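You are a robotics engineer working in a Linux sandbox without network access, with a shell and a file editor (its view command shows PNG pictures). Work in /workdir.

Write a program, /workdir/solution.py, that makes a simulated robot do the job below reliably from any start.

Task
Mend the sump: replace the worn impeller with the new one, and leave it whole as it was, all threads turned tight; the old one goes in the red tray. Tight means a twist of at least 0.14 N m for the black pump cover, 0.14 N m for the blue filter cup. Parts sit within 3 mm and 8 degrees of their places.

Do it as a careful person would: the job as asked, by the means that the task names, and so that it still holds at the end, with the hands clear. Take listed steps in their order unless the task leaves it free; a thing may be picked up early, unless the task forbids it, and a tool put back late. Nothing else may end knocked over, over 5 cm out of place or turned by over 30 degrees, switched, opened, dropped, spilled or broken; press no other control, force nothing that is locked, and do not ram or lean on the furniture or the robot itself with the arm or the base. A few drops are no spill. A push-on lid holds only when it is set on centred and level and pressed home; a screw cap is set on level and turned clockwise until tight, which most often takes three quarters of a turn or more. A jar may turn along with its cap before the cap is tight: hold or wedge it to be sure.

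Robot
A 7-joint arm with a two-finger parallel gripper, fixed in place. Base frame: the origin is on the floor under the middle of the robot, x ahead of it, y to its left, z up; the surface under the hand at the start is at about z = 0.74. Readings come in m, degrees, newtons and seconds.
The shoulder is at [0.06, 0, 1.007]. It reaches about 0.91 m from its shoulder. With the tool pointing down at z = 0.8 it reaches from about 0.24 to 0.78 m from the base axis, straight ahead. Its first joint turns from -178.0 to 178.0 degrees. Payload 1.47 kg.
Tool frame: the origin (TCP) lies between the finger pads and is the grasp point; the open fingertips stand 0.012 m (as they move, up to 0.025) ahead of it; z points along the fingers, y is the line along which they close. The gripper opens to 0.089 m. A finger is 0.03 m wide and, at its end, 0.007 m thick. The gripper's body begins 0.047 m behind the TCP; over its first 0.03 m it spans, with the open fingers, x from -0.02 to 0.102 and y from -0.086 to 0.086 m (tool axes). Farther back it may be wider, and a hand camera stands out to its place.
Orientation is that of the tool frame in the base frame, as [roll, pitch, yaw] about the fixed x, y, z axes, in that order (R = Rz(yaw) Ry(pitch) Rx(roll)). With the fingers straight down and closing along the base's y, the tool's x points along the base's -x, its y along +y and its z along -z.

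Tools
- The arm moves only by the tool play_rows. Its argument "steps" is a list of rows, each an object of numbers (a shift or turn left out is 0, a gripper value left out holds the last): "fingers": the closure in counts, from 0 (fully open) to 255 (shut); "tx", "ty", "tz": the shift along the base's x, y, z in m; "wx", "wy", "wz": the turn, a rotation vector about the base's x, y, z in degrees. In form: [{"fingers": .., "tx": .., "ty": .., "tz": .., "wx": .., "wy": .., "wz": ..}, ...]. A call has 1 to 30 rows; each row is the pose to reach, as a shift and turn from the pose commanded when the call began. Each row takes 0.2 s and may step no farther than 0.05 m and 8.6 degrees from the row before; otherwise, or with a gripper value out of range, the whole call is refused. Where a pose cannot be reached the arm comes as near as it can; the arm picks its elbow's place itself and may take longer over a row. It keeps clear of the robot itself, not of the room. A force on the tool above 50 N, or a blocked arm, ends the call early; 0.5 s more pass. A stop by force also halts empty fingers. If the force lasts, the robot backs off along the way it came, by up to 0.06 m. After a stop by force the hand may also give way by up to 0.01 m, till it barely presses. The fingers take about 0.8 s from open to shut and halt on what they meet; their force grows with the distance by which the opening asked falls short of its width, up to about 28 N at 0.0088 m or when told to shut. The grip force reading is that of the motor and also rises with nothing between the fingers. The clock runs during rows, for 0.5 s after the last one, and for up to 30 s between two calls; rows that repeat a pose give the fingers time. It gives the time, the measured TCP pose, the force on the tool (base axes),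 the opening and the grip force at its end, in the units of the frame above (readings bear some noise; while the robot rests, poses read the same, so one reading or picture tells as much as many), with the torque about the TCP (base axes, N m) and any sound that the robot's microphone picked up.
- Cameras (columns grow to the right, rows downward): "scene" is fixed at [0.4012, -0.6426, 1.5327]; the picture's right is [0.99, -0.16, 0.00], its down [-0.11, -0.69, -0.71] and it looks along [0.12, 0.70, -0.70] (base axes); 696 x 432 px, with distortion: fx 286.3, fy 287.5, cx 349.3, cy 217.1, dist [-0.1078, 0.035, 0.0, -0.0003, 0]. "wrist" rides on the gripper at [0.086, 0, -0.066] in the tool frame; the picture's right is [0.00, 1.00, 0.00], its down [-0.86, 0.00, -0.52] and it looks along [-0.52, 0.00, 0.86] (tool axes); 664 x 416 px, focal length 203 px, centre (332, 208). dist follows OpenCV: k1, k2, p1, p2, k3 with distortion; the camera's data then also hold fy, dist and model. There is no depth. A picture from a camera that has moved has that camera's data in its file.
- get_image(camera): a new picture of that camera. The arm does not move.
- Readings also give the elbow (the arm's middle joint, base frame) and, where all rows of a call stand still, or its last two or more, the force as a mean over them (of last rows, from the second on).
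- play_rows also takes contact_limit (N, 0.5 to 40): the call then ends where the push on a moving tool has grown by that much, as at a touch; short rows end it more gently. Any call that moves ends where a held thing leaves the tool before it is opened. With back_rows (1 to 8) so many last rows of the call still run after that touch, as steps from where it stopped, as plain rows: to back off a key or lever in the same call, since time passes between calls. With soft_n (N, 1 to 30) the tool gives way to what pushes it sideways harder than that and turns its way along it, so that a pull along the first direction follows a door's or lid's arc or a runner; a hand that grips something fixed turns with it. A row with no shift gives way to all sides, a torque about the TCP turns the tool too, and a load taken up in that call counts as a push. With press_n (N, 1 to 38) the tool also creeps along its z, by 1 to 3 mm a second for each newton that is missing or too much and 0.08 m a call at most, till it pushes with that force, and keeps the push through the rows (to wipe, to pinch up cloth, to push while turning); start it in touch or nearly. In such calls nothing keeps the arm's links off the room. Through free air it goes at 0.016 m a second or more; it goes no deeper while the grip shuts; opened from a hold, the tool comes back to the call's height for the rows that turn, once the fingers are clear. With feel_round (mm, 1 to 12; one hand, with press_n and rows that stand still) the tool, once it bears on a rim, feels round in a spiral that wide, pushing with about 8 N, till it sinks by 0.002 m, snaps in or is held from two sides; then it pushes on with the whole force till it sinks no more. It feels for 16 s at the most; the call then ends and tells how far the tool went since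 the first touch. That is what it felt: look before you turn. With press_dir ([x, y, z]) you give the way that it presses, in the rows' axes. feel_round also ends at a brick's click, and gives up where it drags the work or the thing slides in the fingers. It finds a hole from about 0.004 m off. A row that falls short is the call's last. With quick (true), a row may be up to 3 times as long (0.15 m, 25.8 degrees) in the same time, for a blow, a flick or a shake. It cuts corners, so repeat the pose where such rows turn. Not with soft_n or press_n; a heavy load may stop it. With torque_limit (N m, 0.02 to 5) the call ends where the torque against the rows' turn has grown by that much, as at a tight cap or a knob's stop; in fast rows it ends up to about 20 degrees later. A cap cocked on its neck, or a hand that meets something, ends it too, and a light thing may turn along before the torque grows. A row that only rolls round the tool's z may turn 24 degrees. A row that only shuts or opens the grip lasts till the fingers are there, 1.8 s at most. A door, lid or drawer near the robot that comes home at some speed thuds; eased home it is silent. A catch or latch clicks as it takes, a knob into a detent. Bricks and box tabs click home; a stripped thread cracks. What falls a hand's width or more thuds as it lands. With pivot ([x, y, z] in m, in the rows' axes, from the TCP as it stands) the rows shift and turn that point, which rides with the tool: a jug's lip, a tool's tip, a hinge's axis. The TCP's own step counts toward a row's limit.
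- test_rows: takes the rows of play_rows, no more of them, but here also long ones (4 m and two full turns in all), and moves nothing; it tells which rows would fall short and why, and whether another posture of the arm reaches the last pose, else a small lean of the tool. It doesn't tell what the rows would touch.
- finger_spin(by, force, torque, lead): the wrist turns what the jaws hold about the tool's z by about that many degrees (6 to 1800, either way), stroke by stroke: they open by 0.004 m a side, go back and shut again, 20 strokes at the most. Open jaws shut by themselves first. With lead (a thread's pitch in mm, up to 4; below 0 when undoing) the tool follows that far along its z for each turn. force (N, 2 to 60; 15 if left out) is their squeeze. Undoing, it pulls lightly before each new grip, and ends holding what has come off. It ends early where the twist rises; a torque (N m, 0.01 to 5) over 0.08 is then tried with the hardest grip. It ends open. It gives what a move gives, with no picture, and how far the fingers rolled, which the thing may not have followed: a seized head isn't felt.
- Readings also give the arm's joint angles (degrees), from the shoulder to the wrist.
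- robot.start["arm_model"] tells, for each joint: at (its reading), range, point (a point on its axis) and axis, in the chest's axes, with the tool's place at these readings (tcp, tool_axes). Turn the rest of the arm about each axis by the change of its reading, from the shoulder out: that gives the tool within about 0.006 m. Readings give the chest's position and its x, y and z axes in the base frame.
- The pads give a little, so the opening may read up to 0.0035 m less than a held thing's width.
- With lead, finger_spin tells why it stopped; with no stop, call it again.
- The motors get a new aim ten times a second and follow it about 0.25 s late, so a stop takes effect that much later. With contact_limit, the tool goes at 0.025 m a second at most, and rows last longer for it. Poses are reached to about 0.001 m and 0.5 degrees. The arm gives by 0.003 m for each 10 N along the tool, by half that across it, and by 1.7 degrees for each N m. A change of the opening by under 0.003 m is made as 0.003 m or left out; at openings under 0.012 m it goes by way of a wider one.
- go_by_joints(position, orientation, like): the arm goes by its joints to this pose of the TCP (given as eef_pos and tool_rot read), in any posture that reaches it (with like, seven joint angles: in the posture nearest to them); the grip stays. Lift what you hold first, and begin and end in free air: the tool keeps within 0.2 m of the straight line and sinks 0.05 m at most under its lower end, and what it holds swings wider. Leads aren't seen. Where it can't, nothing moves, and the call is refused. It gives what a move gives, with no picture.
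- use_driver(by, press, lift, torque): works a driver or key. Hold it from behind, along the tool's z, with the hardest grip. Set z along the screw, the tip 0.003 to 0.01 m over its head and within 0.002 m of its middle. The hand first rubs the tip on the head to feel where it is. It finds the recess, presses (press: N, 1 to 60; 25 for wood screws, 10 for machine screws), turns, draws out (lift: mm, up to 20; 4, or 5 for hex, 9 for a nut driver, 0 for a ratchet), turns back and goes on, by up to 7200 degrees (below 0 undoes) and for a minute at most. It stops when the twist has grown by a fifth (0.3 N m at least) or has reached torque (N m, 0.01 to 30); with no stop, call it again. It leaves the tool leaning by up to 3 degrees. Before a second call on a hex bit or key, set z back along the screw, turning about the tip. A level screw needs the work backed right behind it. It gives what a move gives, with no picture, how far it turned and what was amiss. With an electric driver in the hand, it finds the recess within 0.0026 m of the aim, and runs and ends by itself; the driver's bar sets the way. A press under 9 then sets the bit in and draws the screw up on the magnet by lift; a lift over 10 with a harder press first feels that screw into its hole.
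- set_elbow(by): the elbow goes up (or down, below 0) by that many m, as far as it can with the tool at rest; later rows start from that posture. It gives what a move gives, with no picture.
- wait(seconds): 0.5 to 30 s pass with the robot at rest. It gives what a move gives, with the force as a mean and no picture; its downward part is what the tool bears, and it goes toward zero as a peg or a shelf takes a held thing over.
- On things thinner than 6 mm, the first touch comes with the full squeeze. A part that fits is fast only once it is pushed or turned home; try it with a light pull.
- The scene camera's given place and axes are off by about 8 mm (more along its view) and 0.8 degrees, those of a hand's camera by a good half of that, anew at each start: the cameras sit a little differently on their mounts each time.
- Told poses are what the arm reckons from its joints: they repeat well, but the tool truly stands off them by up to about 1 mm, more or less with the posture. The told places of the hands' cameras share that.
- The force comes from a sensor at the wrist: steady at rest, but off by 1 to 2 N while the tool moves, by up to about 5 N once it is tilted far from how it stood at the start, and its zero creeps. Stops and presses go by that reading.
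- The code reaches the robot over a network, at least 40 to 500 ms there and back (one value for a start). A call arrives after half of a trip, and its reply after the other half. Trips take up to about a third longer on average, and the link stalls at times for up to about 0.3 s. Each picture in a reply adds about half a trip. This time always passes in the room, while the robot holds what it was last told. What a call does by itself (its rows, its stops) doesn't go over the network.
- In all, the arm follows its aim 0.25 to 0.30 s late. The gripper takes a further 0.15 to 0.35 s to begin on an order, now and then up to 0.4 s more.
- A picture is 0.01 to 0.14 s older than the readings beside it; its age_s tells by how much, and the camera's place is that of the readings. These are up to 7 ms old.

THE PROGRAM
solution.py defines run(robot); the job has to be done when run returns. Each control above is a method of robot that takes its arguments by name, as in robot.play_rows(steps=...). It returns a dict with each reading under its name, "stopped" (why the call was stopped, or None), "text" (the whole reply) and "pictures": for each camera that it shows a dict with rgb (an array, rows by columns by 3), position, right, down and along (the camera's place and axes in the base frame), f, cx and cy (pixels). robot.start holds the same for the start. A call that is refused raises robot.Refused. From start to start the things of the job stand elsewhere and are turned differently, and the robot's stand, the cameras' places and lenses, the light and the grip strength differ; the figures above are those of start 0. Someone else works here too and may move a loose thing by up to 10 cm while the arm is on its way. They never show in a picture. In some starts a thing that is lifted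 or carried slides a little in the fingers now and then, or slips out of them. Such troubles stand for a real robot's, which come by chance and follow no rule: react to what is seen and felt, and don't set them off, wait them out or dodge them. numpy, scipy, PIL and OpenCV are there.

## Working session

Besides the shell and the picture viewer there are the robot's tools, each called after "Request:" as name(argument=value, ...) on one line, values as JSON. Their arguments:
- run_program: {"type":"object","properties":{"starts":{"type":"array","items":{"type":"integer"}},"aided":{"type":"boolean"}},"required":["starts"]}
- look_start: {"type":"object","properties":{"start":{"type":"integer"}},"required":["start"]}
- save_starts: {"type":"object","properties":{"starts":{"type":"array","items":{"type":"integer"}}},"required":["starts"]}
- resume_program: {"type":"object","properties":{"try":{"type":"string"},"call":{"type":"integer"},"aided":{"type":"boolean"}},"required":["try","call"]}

Start 0 reads:
t: 0.0
eef_pos: [0.2185, -0.4482, 1.1162]
tool_rot: [-180.0, 0.0, 180.0]
contact_force: [0.0, 0.0, 0.0]
moment: [0.0, 0.0, 0.0]
finger_gap: 0.0889
finger_force: 0.0
joint angles: [-68.6, 0.3, -2.0, 92.0, 0.0, 87.6, 109.5]
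elbow: [0.0781, -0.051, 1.3]
chest position: [0.0002, -0.0, 1.0069]
chest axes: [[1.0, -0.0002, 0.0], [0.0002, 1.0, 0.0], [0.0, 0.0, 1.0]]
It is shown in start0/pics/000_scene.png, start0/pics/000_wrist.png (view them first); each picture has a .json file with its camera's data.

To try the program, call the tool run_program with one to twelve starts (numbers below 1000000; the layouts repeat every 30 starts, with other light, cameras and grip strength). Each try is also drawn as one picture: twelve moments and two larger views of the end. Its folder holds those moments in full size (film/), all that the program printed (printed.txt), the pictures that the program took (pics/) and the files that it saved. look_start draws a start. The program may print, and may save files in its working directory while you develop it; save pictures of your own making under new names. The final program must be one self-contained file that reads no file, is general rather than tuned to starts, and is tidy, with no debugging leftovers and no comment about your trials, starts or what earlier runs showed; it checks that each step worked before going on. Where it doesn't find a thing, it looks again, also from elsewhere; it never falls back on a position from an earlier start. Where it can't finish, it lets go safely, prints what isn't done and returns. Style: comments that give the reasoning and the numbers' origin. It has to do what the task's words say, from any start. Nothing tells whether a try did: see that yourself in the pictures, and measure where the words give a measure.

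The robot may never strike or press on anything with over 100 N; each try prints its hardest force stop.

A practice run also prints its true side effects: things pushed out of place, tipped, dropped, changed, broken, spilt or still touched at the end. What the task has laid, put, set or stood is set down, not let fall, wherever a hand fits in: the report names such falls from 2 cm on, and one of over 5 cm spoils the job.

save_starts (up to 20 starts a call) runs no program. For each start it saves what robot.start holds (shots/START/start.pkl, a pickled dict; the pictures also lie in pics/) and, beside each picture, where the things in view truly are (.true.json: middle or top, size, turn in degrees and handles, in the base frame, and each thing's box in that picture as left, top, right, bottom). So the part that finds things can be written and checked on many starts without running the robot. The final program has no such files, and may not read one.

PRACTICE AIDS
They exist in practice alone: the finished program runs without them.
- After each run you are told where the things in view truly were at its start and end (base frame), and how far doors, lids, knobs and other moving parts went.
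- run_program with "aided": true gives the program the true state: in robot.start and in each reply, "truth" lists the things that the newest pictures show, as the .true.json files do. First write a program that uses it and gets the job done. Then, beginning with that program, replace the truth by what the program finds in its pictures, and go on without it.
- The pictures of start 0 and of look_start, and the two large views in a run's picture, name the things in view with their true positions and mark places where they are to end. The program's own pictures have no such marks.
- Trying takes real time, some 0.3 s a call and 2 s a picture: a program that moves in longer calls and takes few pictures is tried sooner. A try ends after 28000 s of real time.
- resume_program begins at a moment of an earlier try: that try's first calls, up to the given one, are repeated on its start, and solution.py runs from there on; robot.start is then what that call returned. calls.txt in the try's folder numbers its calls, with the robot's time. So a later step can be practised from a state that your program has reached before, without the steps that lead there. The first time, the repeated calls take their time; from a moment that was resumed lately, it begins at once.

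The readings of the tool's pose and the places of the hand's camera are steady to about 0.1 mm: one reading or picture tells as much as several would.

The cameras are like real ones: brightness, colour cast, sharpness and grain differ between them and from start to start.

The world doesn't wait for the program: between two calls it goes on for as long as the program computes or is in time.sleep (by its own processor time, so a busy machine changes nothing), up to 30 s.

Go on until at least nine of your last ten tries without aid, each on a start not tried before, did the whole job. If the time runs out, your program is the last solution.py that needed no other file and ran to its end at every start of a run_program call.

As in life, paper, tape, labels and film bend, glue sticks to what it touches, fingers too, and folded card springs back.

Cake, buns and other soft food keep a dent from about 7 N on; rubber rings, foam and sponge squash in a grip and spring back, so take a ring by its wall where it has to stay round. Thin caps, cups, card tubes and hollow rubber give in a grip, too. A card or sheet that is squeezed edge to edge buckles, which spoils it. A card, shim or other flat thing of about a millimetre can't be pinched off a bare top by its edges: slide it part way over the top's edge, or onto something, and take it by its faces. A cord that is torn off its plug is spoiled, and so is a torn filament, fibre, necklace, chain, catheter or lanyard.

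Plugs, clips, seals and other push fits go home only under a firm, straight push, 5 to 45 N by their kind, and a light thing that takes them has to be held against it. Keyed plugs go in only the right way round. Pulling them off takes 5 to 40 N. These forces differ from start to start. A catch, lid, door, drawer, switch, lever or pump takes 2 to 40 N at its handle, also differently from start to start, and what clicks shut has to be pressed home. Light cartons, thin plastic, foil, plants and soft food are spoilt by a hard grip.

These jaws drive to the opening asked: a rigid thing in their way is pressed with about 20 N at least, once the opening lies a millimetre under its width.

```bash
cd /workdir; ls -laR . | head -50; cat start0/pics/*.json; nproc; free -g; python3 -c "import cv2, numpy, scipy; print(cv2.__version__, numpy.__version__, scipy.__version__)"
```

```text
.:
total 16
drwxr-xr-x  4 agent agent 4096 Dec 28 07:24 .
drwxr-xr-x 22 root  root  4096 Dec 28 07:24 ..
drwxr-xr-x  2 agent agent 4096 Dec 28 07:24 pics
drwxr-xr-x  3 agent agent 4096 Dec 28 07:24 start0

./pics:
total 8
drwxr-xr-x 2 agent agent 4096 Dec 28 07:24 .
drwxr-xr-x 4 agent agent 4096 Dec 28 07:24 ..

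./start0:
total 12
drwxr-xr-x 3 agent agent 4096 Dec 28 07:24 .
drwxr-xr-x 4 agent agent 4096 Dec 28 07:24 ..
drwxr-xr-x 2 agent agent 4096 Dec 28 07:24 pics

./start0/pics:
total 844
drwxr-xr-x 2 agent agent   4096 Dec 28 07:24 .
drwxr-xr-x 3 agent agent   4096 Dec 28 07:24 ..
-rw-r--r-- 1 agent agent    274 Jan  1  1970 000_scene.json
-rw-r--r-- 1 agent agent 446269 Jan  1  1970 000_scene.png
-rw-r--r-- 1 agent agent    195 Jan  1  1970 000_wrist.json
-rw-r--r-- 1 agent agent 400587 Jan  1  1970 000_wrist.png
{"position": [0.4012, -0.6426, 1.5327], "right": [0.9868, -0.1617, 0.0], "down": [-0.1135, -0.6926, -0.7123], "along": [0.1152, 0.7029, -0.7019], "f": 286.3, "cx": 349.3, "cy": 217.1, "fy": 287.5, "dist": [-0.1078, 0.035, 0.0, -0.0003, 0], "model": "radial", "age_s": 0.062}{"position": [0.1316, -0.4486, 1.1814], "right": [-0.0007, 1.0, 0.001], "down": [0.8568, 0.0001, 0.5158], "along": [0.5158, 0.0012, -0.8568], "f": 202.6, "cx": 332.0, "cy": 208.0, "age_s": 0.027}2
               total        used        free      shared  buff/cache   available
Mem:               3           0           3           0           0           3
Swap:              0           0           0
4.12.0 2.3.5 1.16.1
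```

View /workdir/start0/pics/000_scene.png

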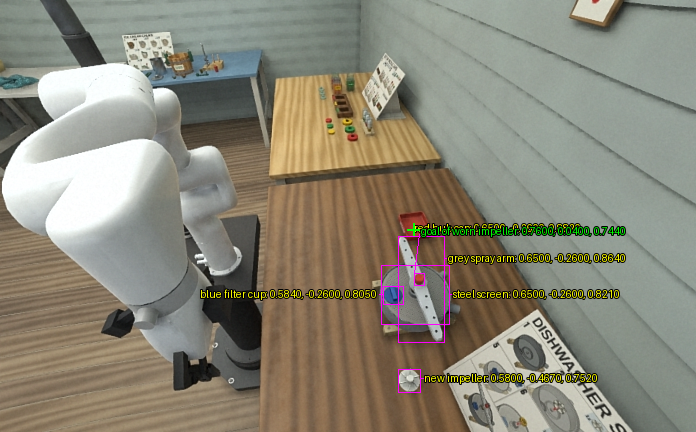

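View /workdir/start0/pics/000_wrist.png

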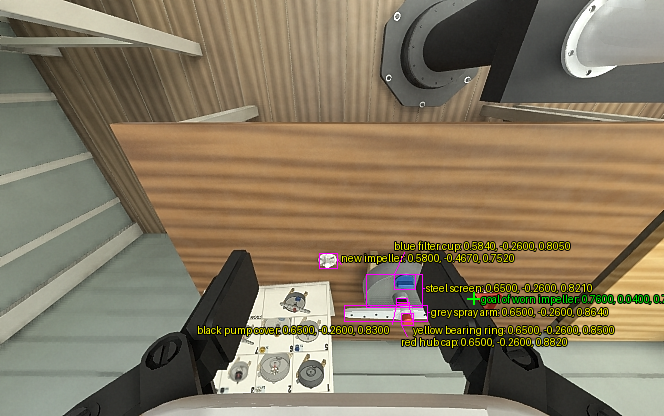

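Request:
save_starts(starts=[0,1,2,3,4,5,6,7,8,9,10,11,12,13,14,15,16,17,18,19])

```text
shots/0: start.pkl, pics/000_scene.true.json, pics/000_wrist.true.json
shots/1: start.pkl, pics/000_scene.true.json, pics/000_wrist.true.json
shots/2: start.pkl, pics/000_scene.true.json, pics/000_wrist.true.json
shots/3: start.pkl, pics/000_scene.true.json, pics/000_wrist.true.json
shots/4: start.pkl, pics/000_scene.true.json, pics/000_wrist.true.json
shots/5: start.pkl, pics/000_scene.true.json, pics/000_wrist.true.json
shots/6: start.pkl, pics/000_scene.true.json, pics/000_wrist.true.json
shots/7: start.pkl, pics/000_scene.true.json, pics/000_wrist.true.json
shots/8: start.pkl, pics/000_scene.true.json, pics/000_wrist.true.json
shots/9: start.pkl, pics/000_scene.true.json, pics/000_wrist.true.json
shots/10: start.pkl, pics/000_scene.true.json, pics/000_wrist.true.json
shots/11: start.pkl, pics/000_scene.true.json, pics/000_wrist.true.json
shots/12: start.pkl, pics/000_scene.true.json, pics/000_wrist.true.json
shots/13: start.pkl, pics/000_scene.true.json, pics/000_wrist.true.json
shots/14: start.pkl, pics/000_scene.true.json, pics/000_wrist.true.json
shots/15: start.pkl, pics/000_scene.true.json, pics/000_wrist.true.json
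shots/16: start.pkl, pics/000_scene.true.json, pics/000_wrist.true.json
shots/17: start.pkl, pics/000_scene.true.json, pics/000_wrist.true.json
shots/18: start.pkl, pics/000_scene.true.json, pics/000_wrist.true.json
shots/19: start.pkl, pics/000_scene.true.json, pics/000_wrist.true.json
```

Request:
look_start(start=1)

```text
t: 0.0
eef_pos: [0.4113, -0.2285, 1.1586]
tool_rot: [-180.0, 0.0, 180.0]
contact_force: [0.0, -0.1, -0.1]
moment: [0.01, 0.0, 0.0]
finger_gap: 0.0888
finger_force: 0.0
joint angles: [-41.1, -8.9, 7.1, 94.9, 1.1, 94.0, 145.9]
elbow: [0.0691, 0.0011, 1.305]
chest position: [-0.0002, 0.0001, 1.0069]
chest axes: [[1.0, 0.0, 0.0], [0.0, 1.0, 0.0], [0.0, 0.0, 1.0]]
pictures: runs/002_start1/pics/000_scene.png, runs/002_start1/pics/000_wrist.png
```

Request:
save_starts(starts=[20,21,22,23,24,25,26,27,28,29])

```text
shots/20: start.pkl, pics/000_scene.true.json, pics/000_wrist.true.json
shots/21: start.pkl, pics/000_scene.true.json, pics/000_wrist.true.json
shots/22: start.pkl, pics/000_scene.true.json, pics/000_wrist.true.json
shots/23: start.pkl, pics/000_scene.true.json, pics/000_wrist.true.json
shots/24: start.pkl, pics/000_scene.true.json, pics/000_wrist.true.json
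shots/25: start.pkl, pics/000_scene.true.json, pics/000_wrist.true.json
shots/26: start.pkl, pics/000_scene.true.json, pics/000_wrist.true.json
shots/27: start.pkl, pics/000_scene.true.json, pics/000_wrist.true.json
shots/28: start.pkl, pics/000_scene.true.json, pics/000_wrist.true.json
shots/29: start.pkl, pics/000_scene.true.json, pics/000_wrist.true.json
```

```bash
cd /workdir; ls -R shots/0 runs; cat shots/0/pics/*.true.json; python3 -c "
import pickle
d=pickle.load(open('shots/0/start.pkl','rb'))
for k,v in d.items():
    if k=='pictures':
        for c,p in v.items(): print(c,{a:(b if a!='rgb' else b.shape) for a,b in p.items()})
    else: print(k,v)
"
```

```text
runs:
002_start1

runs/002_start1:
pics

runs/002_start1/pics:
000_scene.json
000_scene.png
000_wrist.json
000_wrist.png

shots/0:
pics
start.pkl

shots/0/pics:
000_scene.json
000_scene.png
000_scene.true.json
000_wrist.json
000_wrist.png
000_wrist.true.json
{"time_s": 0.0, "things": [{"name": "new impeller", "centre": [0.58, -0.467, 0.752], "size": [0.054, 0.054, 0.025], "yaw": 61.0, "tilt": 0, "foot_top_z": [0.74, 0.765], "box": [398, 369, 420, 392]}, {"name": "steel screen", "centre": [0.65, -0.26, 0.821], "size": [0.19, 0.19, 0.018], "yaw": -90.0, "tilt": 0, "foot_top_z": [0.812, 0.83], "box": [381, 265, 449, 324]}, {"name": "yellow bearing ring", "centre": [0.65, -0.26, 0.85], "size": [0.036, 0.036, 0.012], "yaw": -90.0, "tilt": 0, "foot_top_z": [0.844, 0.856]}, {"name": "grey spray arm", "centre": [0.65, -0.26, 0.864], "size": [0.324, 0.047, 0.016], "yaw": -90.0, "tilt": 0, "foot_top_z": [0.856, 0.872], "box": [398, 236, 444, 342]}, {"name": "black pump cover", "centre": [0.65, -0.26, 0.83], "size": [0.082, 0.082, 0.108], "yaw": -90.0, "tilt": 0, "foot_top_z": [0.776, 0.884]}, {"name": "blue filter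 cup", "centre": [0.584, -0.26, 0.805], "size": [0.054, 0.054, 0.058], "yaw": -90.0, "tilt": 0, "foot_top_z": [0.776, 0.834], "box": [383, 286, 403, 304]}, {"name": "red hub cap", "centre": [0.65, -0.26, 0.882], "size": [0.026, 0.026, 0.017], "yaw": -90.0, "tilt": 0, "foot_top_z": [0.873, 0.89], "box": [414, 273, 424, 285]}, {"name": "sump tray", "top": [0.76, 0.04, 0.744], "size": [0.114, 0.094], "yaw": -90.0}]}{"time_s": 0.0, "things": [{"name": "new impeller", "centre": [0.58, -0.467, 0.752], "size": [0.054, 0.054, 0.025], "yaw": 61.0, "tilt": 0, "foot_top_z": [0.74, 0.765], "box": [319, 253, 337, 268]}, {"name": "steel screen", "centre": [0.65, -0.26, 0.821], "size": [0.19, 0.19, 0.018], "yaw": -90.0, "tilt": 0, "foot_top_z": [0.812, 0.83], "box": [366, 274, 422, 307]}, {"name": "yellow bearing ring", "centre": [0.65, -0.26, 0.85], "size": [0.036, 0.036, 0.012], "yaw": -90.0, "tilt": 0, "foot_top_z": [0.844, 0.856], "box": [396, 302, 409, 307]}, {"name": "grey spray arm", "centre": [0.65, -0.26, 0.864], "size": [0.324, 0.047, 0.016], "yaw": -90.0, "tilt": 0, "foot_top_z": [0.856, 0.872], "box": [344, 305, 427, 321]}, {"name": "black pump cover", "centre": [0.65, -0.26, 0.83], "size": [0.082, 0.082, 0.108], "yaw": -90.0, "tilt": 0, "foot_top_z": [0.776, 0.884], "box": [396, 298, 407, 304]}, {"name": "blue filter cup", "centre": [0.584, -0.26, 0.805], "size": [0.054, 0.054, 0.058], "yaw": -90.0, "tilt": 0, "foot_top_z": [0.776, 0.834], "box": [394, 274, 415, 289]}, {"name": "red hub cap", "centre": [0.65, -0.26, 0.882], "size": [0.026, 0.026, 0.017], "yaw": -90.0, "tilt": 0, "foot_top_z": [0.873, 0.89], "box": [401, 313, 413, 325]}, {"name": "sump tray", "top": [0.76, 0.04, 0.744], "size": [0.114, 0.094], "yaw": -90.0}]}stopped None
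text t: 0.0
eef_pos: [0.2185, -0.4482, 1.1162]
tool_rot: [-180.0, 0.0, 180.0]
contact_force: [0.0, 0.0, 0.0]
moment: [0.0, 0.0, 0.0]
finger_gap: 0.0889
finger_force: 0.0
joint angles: [-68.6, 0.3, -2.0, 92.0, 0.0, 87.6, 109.5]
elbow: [0.0781, -0.051, 1.3]
chest position: [0.0002, -0.0, 1.0069]
chest axes: [[1.0, -0.0002, 0.0], [0.0002, 1.0, 0.0], [0.0, 0.0, 1.0]]
t 0.0
eef_pos [0.2185, -0.4482, 1.1162]
tool_rot [-180.0, 0.0, 180.0]
contact_force [0.0, 0.0, 0.0]
moment [0.0, 0.0, 0.0]
finger_gap 0.0889
finger_force 0.0
joint angles [-68.6, 0.3, -2.0, 92.0, 0.0, 87.6, 109.5]
elbow [0.0781, -0.051, 1.3]
chest position [0.0002, -0.0, 1.0069]
chest axes [[1.0, -0.0002, 0.0], [0.0002, 1.0, 0.0], [0.0, 0.0, 1.0]]
scene {'position': array([ 0.4012, -0.6426,  1.5327]), 'right': array([ 0.9868, -0.1617,  0.    ]), 'down': array([-0.1135, -0.6926, -0.7123]), 'along': array([ 0.1152,  0.7029, -0.7019]), 'f': 286.3, 'cx': 349.3, 'cy': 217.1, 'fy': 287.5, 'dist': array([-0.1078,  0.035 ,  0.    , -0.0003,  0.    ]), 'model': 'radial', 'age_s': 0.062, 'rgb': (432, 696, 3)}
wrist {'position': array([ 0.1316, -0.4486,  1.1814]), 'right': array([-7.e-04,  1.e+00,  1.e-03]), 'down': array([8.568e-01, 1.000e-04, 5.158e-01]), 'along': array([ 0.5158,  0.0012, -0.8568]), 'f': 202.6, 'cx': 332.0, 'cy': 208.0, 'age_s': 0.027, 'rgb': (416, 664, 3)}
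arm_model {'at': [-68.56, 0.33, -1.97, 92.04, -0.01, 87.63, 109.46], 'range': [[-175.0, 175.0], [-116.0, 118.0], [-175.0, 175.0], [-3.0, 181.0], [-175.0, 175.0], [-95.0, 178.0], [-175.0, 175.0]], 'point': [[0.06, 0.0, 0.0], [0.06, 0.0, 0.0], [0.0606, -0.0016, 0.293], [0.0781, -0.0511, 0.2927], [0.1933, -0.3767, 0.356], [0.1933, -0.3767, 0.356], [0.2186, -0.4484, 0.259]], 'axis': [[0.0, 0.0, 1.0], [0.9308, 0.3656, 0.0], [0.0021, -0.0053, 1.0], [0.9428, 0.3334, -0.0002], [0.3331, -0.942, -0.0414], [0.9428, 0.3334, -0.0003], [-0.0003, -0.0001, -1.0]], 'slides': [False, False, False, False, False, False, False], 'tcp': [0.2186, -0.4484, 0.1092], 'tool_axes': [[-1.0, -0.0003, 0.0003], [-0.0003, 1.0, -0.0001], [-0.0003, -0.0001, -1.0]]}
```

View /workdir/runs/002_start1/pics/000_wrist.png

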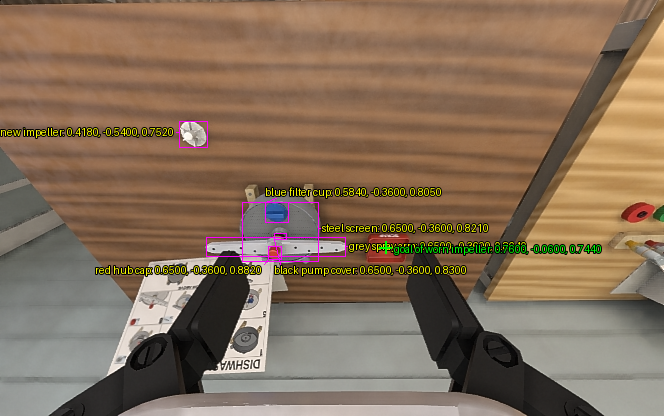

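View /workdir/runs/002_start1/pics/000_scene.png

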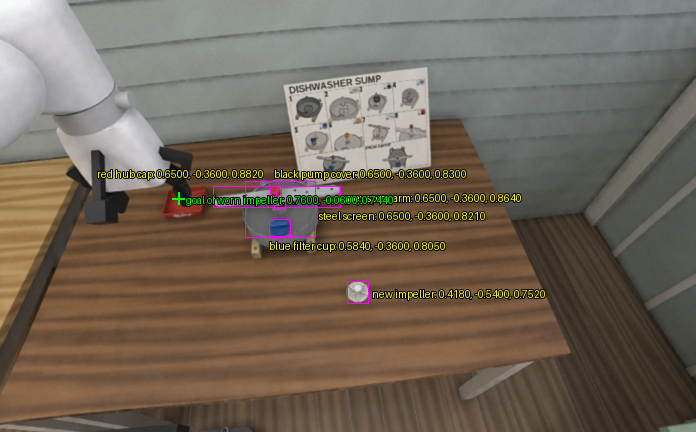

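```bash
cd /workdir; cat > tab.py <<'E'
import json,pickle,numpy as np
from PIL import Image
for s in range(30):
    th={}
    for c in ('scene','wrist'):
        for t in json.load(open(f'shots/{s}/pics/000_{c}.true.json'))['things']: th[t['name']]=t
    d=pickle.load(open(f'shots/{s}/start.pkl','rb'))
    print(s,d['eef_pos'],d['tool_rot'],np.round(d['pictures']['scene']['position'],2),d['pictures']['scene']['rgb'].shape,round(d['pictures']['scene']['f']),d['pictures']['wrist']['rgb'].shape,d['pictures']['wrist']['f'],d['chest position'])
    print('    ',' | '.join(f"{k.split()[-1]} {t.get('centre',t.get('top'))} {t['yaw']}" for k,t in sorted(th.items()) if k not in('yellow bearing ring','black pump cover','red hub cap')))
    if s==0: names=set(th)
    if set(th)!=names: print('   names',set(th)^names)
    sz={k:t['size'] for k,t in th.items()}
    if s==0: s0=sz
    for k in sz:
        if sz[k]!=s0.get(k): print('   size',k,sz[k])
for c in ('scene','wrist'):
  for p in range(3):
    W=Image.new('RGB',(696*3,432*4))
    for i in range(10):
        d=pickle.load(open(f'shots/{p*10+i}/start.pkl','rb'))
        W.paste(Image.fromarray(d['pictures'][c]['rgb']),((i%3)*696,(i//3)*432))
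    W.save(f'/tmp/m_{c}{p}.png')
E
python3 tab.py
```

```text
0 [0.2185, -0.4482, 1.1162] [-180.0, 0.0, 180.0] [ 0.4  -0.64  1.53] (432, 696, 3) 286 (416, 664, 3) 202.6 [0.0002, -0.0, 1.0069]
     cup [0.584, -0.26, 0.805] -90.0 | arm [0.65, -0.26, 0.864] -90.0 | impeller [0.58, -0.467, 0.752] 61.0 | screen [0.65, -0.26, 0.821] -90.0 | tray [0.76, 0.04, 0.744] -90.0
1 [0.4113, -0.2285, 1.1586] [-180.0, 0.0, 180.0] [ 0.06 -0.5   1.53] (432, 696, 3) 344 (416, 664, 3) 202.6 [-0.0002, 0.0001, 1.0069]
     cup [0.584, -0.36, 0.805] -90.0 | arm [0.65, -0.36, 0.864] -90.0 | impeller [0.418, -0.54, 0.752] -131.0 | screen [0.65, -0.36, 0.821] -90.0 | tray [0.76, -0.06, 0.744] -90.0
   names {'yellow bearing ring'}
2 [0.4595, -0.1293, 1.1071] [180.0, 0.0, 180.0] [ 0.32 -0.82  1.75] (432, 696, 3) 529 (416, 664, 3) 202.6 [-0.0, 0.0002, 1.007]
     cup [0.584, -0.26, 0.805] -90.0 | arm [0.65, -0.26, 0.864] -90.0 | impeller [0.549, -0.4, 0.752] 24.0 | screen [0.65, -0.26, 0.821] -90.0 | tray [0.76, 0.04, 0.744] -90.0
   names {'yellow bearing ring'}
3 [0.467, 0.2582, 1.1426] [-179.9, 0.0, 179.9] [ 0.06 -0.85  2.31] (432, 696, 3) 529 (416, 664, 3) 202.6 [0.0001, 0.0001, 1.0069]
     cup [0.584, -0.21, 0.805] -90.0 | arm [0.65, -0.21, 0.864] -90.0 | impeller [0.463, -0.126, 0.752] -121.0 | screen [0.65, -0.21, 0.821] -90.0 | tray [0.76, 0.09, 0.744] -90.0
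4 [0.3672, -0.2817, 1.1403] [-180.0, -0.1, 179.9] [-0.31 -0.22  1.43] (432, 696, 3) 529 (416, 664, 3) 202.6 [-0.0, 0.0, 1.0069]
     cup [0.584, -0.06, 0.805] -90.0 | arm [0.65, -0.06, 0.864] -90.0 | impeller [0.607, -0.344, 0.752] 100.0 | screen [0.65, -0.06, 0.821] -90.0 | tray [0.76, 0.24, 0.744] -90.0
5 [0.2371, -0.2983, 1.1349] [-179.9, 0.0, 180.0] [ 0.05 -0.65  1.53] (432, 696, 3) 317 (416, 664, 3) 202.6 [-0.0, -0.0, 1.007]
     cup [0.584, -0.26, 0.805] -90.0 | arm [0.65, -0.26, 0.864] -90.0 | impeller [0.639, -0.499, 0.752] -24.0 | screen [0.65, -0.26, 0.821] -90.0 | tray [0.76, 0.04, 0.744] -90.0
6 [0.3914, -0.0227, 1.1334] [-179.9, 0.1, -180.0] [-0.23 -0.79  1.41] (432, 696, 3) 529 (416, 664, 3) 202.6 [0.0001, 0.0, 1.0071]
     cup [0.584, -0.16, 0.805] -90.0 | arm [0.65, -0.16, 0.864] -90.0 | impeller [0.439, -0.143, 0.752] 126.0 | screen [0.65, -0.16, 0.821] -90.0 | tray [0.76, 0.14, 0.744] -90.0
7 [0.4365, -0.2618, 1.1685] [-179.9, 0.0, 180.0] [-0.02 -0.59  1.57] (432, 696, 3) 529 (416, 664, 3) 202.6 [0.0001, -0.0, 1.0069]
     cup [0.584, -0.26, 0.805] -90.0 | arm [0.65, -0.26, 0.864] -90.0 | impeller [0.681, -0.54, 0.752] 77.0 | screen [0.65, -0.26, 0.821] -90.0 | tray [0.76, 0.04, 0.744] -90.0
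8 [0.3677, -0.0691, 1.1477] [180.0, 0.0, 180.0] [ 0.05 -0.64  1.53] (432, 696, 3) 385 (416, 664, 3) 202.6 [0.0001, -0.0, 1.0071]
     cup [0.584, -0.26, 0.805] -90.0 | arm [0.65, -0.26, 0.864] -90.0 | impeller [0.464, -0.358, 0.752] -115.0 | screen [0.65, -0.26, 0.821] -90.0 | tray [0.76, 0.04, 0.744] -90.0
9 [0.3604, 0.0007, 1.1653] [179.7, 0.1, 179.8] [ 0.17 -1.57  1.47] (432, 696, 3) 529 (416, 664, 3) 202.6 [0.0001, 0.0003, 1.007]
     cup [0.584, -0.21, 0.805] -90.0 | arm [0.65, -0.21, 0.864] -90.0 | impeller [0.677, -0.372, 0.752] -10.0 | screen [0.65, -0.21, 0.821] -90.0 | tray [0.76, 0.09, 0.744] -90.0
   names {'yellow bearing ring'}
10 [0.1906, -0.3882, 1.1513] [179.9, 0.0, -180.0] [ 0.12 -0.72  1.85] (432, 696, 3) 529 (416, 664, 3) 202.6 [0.0001, 0.0, 1.0069]
     cup [0.584, -0.31, 0.805] -90.0 | arm [0.65, -0.31, 0.864] -90.0 | impeller [0.449, -0.365, 0.752] 160.0 | screen [0.65, -0.31, 0.821] -90.0 | tray [0.76, -0.01, 0.744] -90.0
11 [0.3895, -0.044, 1.1361] [-180.0, 0.0, -180.0] [ 0.05 -0.64  1.53] (432, 696, 3) 252 (416, 664, 3) 202.6 [-0.0, -0.0, 1.0071]
     cup [0.584, -0.31, 0.805] -90.0 | arm [0.65, -0.31, 0.864] -90.0 | impeller [0.473, -0.306, 0.752] 13.0 | screen [0.65, -0.31, 0.821] -90.0 | tray [0.76, -0.01, 0.744] -90.0
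12 [0.2604, -0.376, 1.1421] [180.0, 0.0, -180.0] [0.23 0.64 1.54] (432, 696, 3) 315 (416, 664, 3) 202.6 [-0.0001, 0.0001, 1.0072]
     cup [0.584, -0.16, 0.805] -90.0 | arm [0.65, -0.16, 0.864] -90.0 | impeller [0.571, -0.378, 0.752] 53.0 | screen [0.65, -0.16, 0.821] -90.0 | tray [0.76, 0.14, 0.744] -90.0
   names {'yellow bearing ring'}
13 [0.1914, -0.3441, 1.0897] [-179.9, 0.1, -179.9] [ 0.4  -0.64  1.53] (432, 696, 3) 314 (416, 664, 3) 202.6 [-0.0001, 0.0, 1.007]
     cup [0.584, -0.26, 0.805] -90.0 | arm [0.65, -0.26, 0.864] -90.0 | impeller [0.482, -0.33, 0.752] -144.0 | screen [0.65, -0.26, 0.821] -90.0 | tray [0.76, 0.04, 0.744] -90.0
14 [0.467, -0.2504, 1.0763] [180.0, -0.1, 180.0] [ 0.05 -0.49  1.37] (432, 696, 3) 318 (416, 664, 3) 202.6 [0.0, -0.0002, 1.0069]
     cup [0.584, -0.21, 0.805] -90.0 | arm [0.65, -0.21, 0.864] -90.0 | impeller [0.443, -0.148, 0.752] -46.0 | screen [0.65, -0.21, 0.821] -90.0 | tray [0.76, 0.09, 0.744] -90.0
15 [0.3846, 0.0736, 1.159] [-180.0, 0.2, 179.9] [ 0.06 -0.64  1.37] (432, 696, 3) 299 (416, 664, 3) 202.6 [-0.0, -0.0, 1.007]
     cup [0.584, -0.26, 0.805] -90.0 | arm [0.65, -0.26, 0.864] -90.0 | impeller [0.4, -0.283, 0.752] -55.0 | screen [0.65, -0.26, 0.821] -90.0 | tray [0.76, 0.04, 0.744] -90.0
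   names {'yellow bearing ring'}
16 [0.483, -0.2097, 1.1661] [-179.9, 0.1, -180.0] [ 0.06 -0.5   1.37] (432, 696, 3) 329 (416, 664, 3) 202.6 [0.0002, 0.0002, 1.007]
     cup [0.584, -0.36, 0.805] -90.0 | arm [0.65, -0.36, 0.864] -90.0 | impeller [0.446, -0.429, 0.752] 65.0 | screen [0.65, -0.36, 0.821] -90.0 | tray [0.76, -0.06, 0.744] -90.0
17 [0.3317, -0.3524, 1.1068] [180.0, -0.1, -180.0] [ 0.32 -1.1   1.53] (432, 696, 3) 384 (416, 664, 3) 202.6 [-0.0003, -0.0002, 1.007]
     cup [0.584, -0.36, 0.805] -90.0 | arm [0.65, -0.36, 0.864] -90.0 | impeller [0.385, -0.436, 0.752] 76.0 | screen [0.65, -0.36, 0.821] -90.0 | tray [0.76, -0.06, 0.744] -90.0
18 [0.4496, -0.108, 1.0686] [-180.0, 0.0, 180.0] [ 0.23 -0.64  1.37] (432, 696, 3) 300 (416, 664, 3) 202.6 [-0.0001, -0.0001, 1.007]
     cup [0.584, -0.16, 0.805] -90.0 | arm [0.65, -0.16, 0.864] -90.0 | impeller [0.625, -0.333, 0.752] 143.0 | screen [0.65, -0.16, 0.821] -90.0
   names {'sump tray'}
19 [0.3827, -0.083, 1.1362] [-180.0, 0.0, 180.0] [ 0.06 -0.65  1.53] (432, 696, 3) 394 (416, 664, 3) 202.6 [-0.0001, 0.0001, 1.0068]
     cup [0.584, -0.21, 0.805] -90.0 | arm [0.65, -0.21, 0.864] -90.0 | impeller [0.613, -0.39, 0.752] -44.0 | screen [0.65, -0.21, 0.821] -90.0 | tray [0.76, 0.09, 0.744] -90.0
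   names {'yellow bearing ring'}
20 [0.3919, -0.0141, 1.0663] [180.0, 0.0, -180.0] [-0.14 -0.46  1.73] (432, 696, 3) 529 (416, 664, 3) 202.6 [0.0001, -0.0001, 1.0071]
     cup [0.584, -0.26, 0.805] -90.0 | arm [0.65, -0.26, 0.864] -90.0 | impeller [0.598, -0.456, 0.752] 153.0 | screen [0.65, -0.26, 0.821] -90.0 | tray [0.76, 0.04, 0.744] -90.0
   names {'yellow bearing ring'}
21 [0.3119, -0.0727, 1.1533] [180.0, 0.0, 180.0] [-0.1  -0.29  2.11] (432, 696, 3) 529 (416, 664, 3) 202.6 [0.0001, -0.0002, 1.007]
     cup [0.584, -0.26, 0.805] -90.0 | arm [0.65, -0.26, 0.864] -90.0 | impeller [0.488, -0.371, 0.752] 66.0 | screen [0.65, -0.26, 0.821] -90.0 | tray [0.76, 0.04, 0.744] -90.0
   names {'yellow bearing ring'}
22 [0.2271, -0.4709, 1.0648] [179.9, 0.0, -179.9] [ 0.01 -0.83  1.32] (432, 696, 3) 521 (416, 664, 3) 202.6 [0.0002, 0.0001, 1.0071]
     cup [0.584, -0.31, 0.805] -90.0 | arm [0.65, -0.31, 0.864] -90.0 | impeller [0.525, -0.487, 0.752] -107.0 | screen [0.65, -0.31, 0.821] -90.0 | tray [0.76, -0.01, 0.744] -90.0
23 [0.4819, -0.2301, 1.1588] [180.0, 0.2, 180.0] [ 0.06 -0.5   1.53] (432, 696, 3) 336 (416, 664, 3) 202.6 [0.0002, -0.0002, 1.0071]
     cup [0.584, -0.36, 0.805] -90.0 | arm [0.65, -0.36, 0.864] -90.0 | impeller [0.485, -0.537, 0.752] 166.0 | screen [0.65, -0.36, 0.821] -90.0 | tray [0.76, -0.06, 0.744] -90.0
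   names {'yellow bearing ring'}
24 [0.2552, -0.2625, 1.0714] [180.0, 0.0, -179.9] [-1.1  -0.69  1.74] (432, 696, 3) 529 (416, 664, 3) 202.6 [0.0001, -0.0001, 1.0071]
     cup [0.584, -0.26, 0.805] -90.0 | arm [0.65, -0.26, 0.864] -90.0 | impeller [0.566, -0.497, 0.752] -144.0 | screen [0.65, -0.26, 0.821] -90.0 | tray [0.76, 0.04, 0.744] -90.0
25 [0.3817, 0.0876, 1.1128] [-179.8, 0.1, -180.0] [ 0.06 -0.5   1.53] (432, 696, 3) 252 (416, 664, 3) 202.6 [0.0001, -0.0, 1.0071]
     cup [0.584, -0.26, 0.805] -90.0 | arm [0.65, -0.26, 0.864] -90.0 | impeller [0.499, -0.407, 0.752] -35.0 | screen [0.65, -0.26, 0.821] -90.0 | tray [0.76, 0.04, 0.744] -90.0
26 [0.3812, -0.3574, 1.1107] [180.0, 0.0, 180.0] [ 0.27 -0.72  1.83] (432, 696, 3) 529 (416, 664, 3) 202.6 [0.0001, -0.0001, 1.007]
     cup [0.584, -0.21, 0.805] -90.0 | arm [0.65, -0.21, 0.864] -90.0 | impeller [0.548, -0.364, 0.752] -91.0 | screen [0.65, -0.21, 0.821] -90.0 | tray [0.76, 0.09, 0.744] -90.0
27 [0.3878, -0.1298, 1.0896] [179.9, 0.0, -180.0] [ 0.06 -0.5   1.53] (432, 696, 3) 301 (416, 664, 3) 202.6 [0.0002, -0.0001, 1.0071]
     cup [0.584, -0.26, 0.805] -90.0 | arm [0.65, -0.26, 0.864] -90.0 | impeller [0.496, -0.268, 0.752] -174.0 | screen [0.65, -0.26, 0.821] -90.0 | tray [0.76, 0.04, 0.744] -90.0
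28 [0.4102, -0.0996, 1.1639] [180.0, 0.0, -179.9] [-0.15 -0.93  1.86] (432, 696, 3) 529 (416, 664, 3) 202.6 [-0.0, -0.0002, 1.007]
     cup [0.584, -0.26, 0.805] -90.0 | arm [0.65, -0.26, 0.864] -90.0 | impeller [0.467, -0.412, 0.752] 179.0 | screen [0.65, -0.26, 0.821] -90.0 | tray [0.76, 0.04, 0.744] -90.0
   names {'yellow bearing ring'}
29 [0.4199, -0.1207, 1.1533] [-180.0, 0.0, 180.0] [-0.43 -0.68  1.7 ] (432, 696, 3) 529 (416, 664, 3) 202.6 [-0.0001, 0.0, 1.007]
     cup [0.584, -0.26, 0.805] -90.0 | arm [0.65, -0.26, 0.864] -90.0 | impeller [0.547, -0.399, 0.752] 177.0 | screen [0.65, -0.26, 0.821] -90.0 | tray [0.76, 0.04, 0.744] -90.0
```

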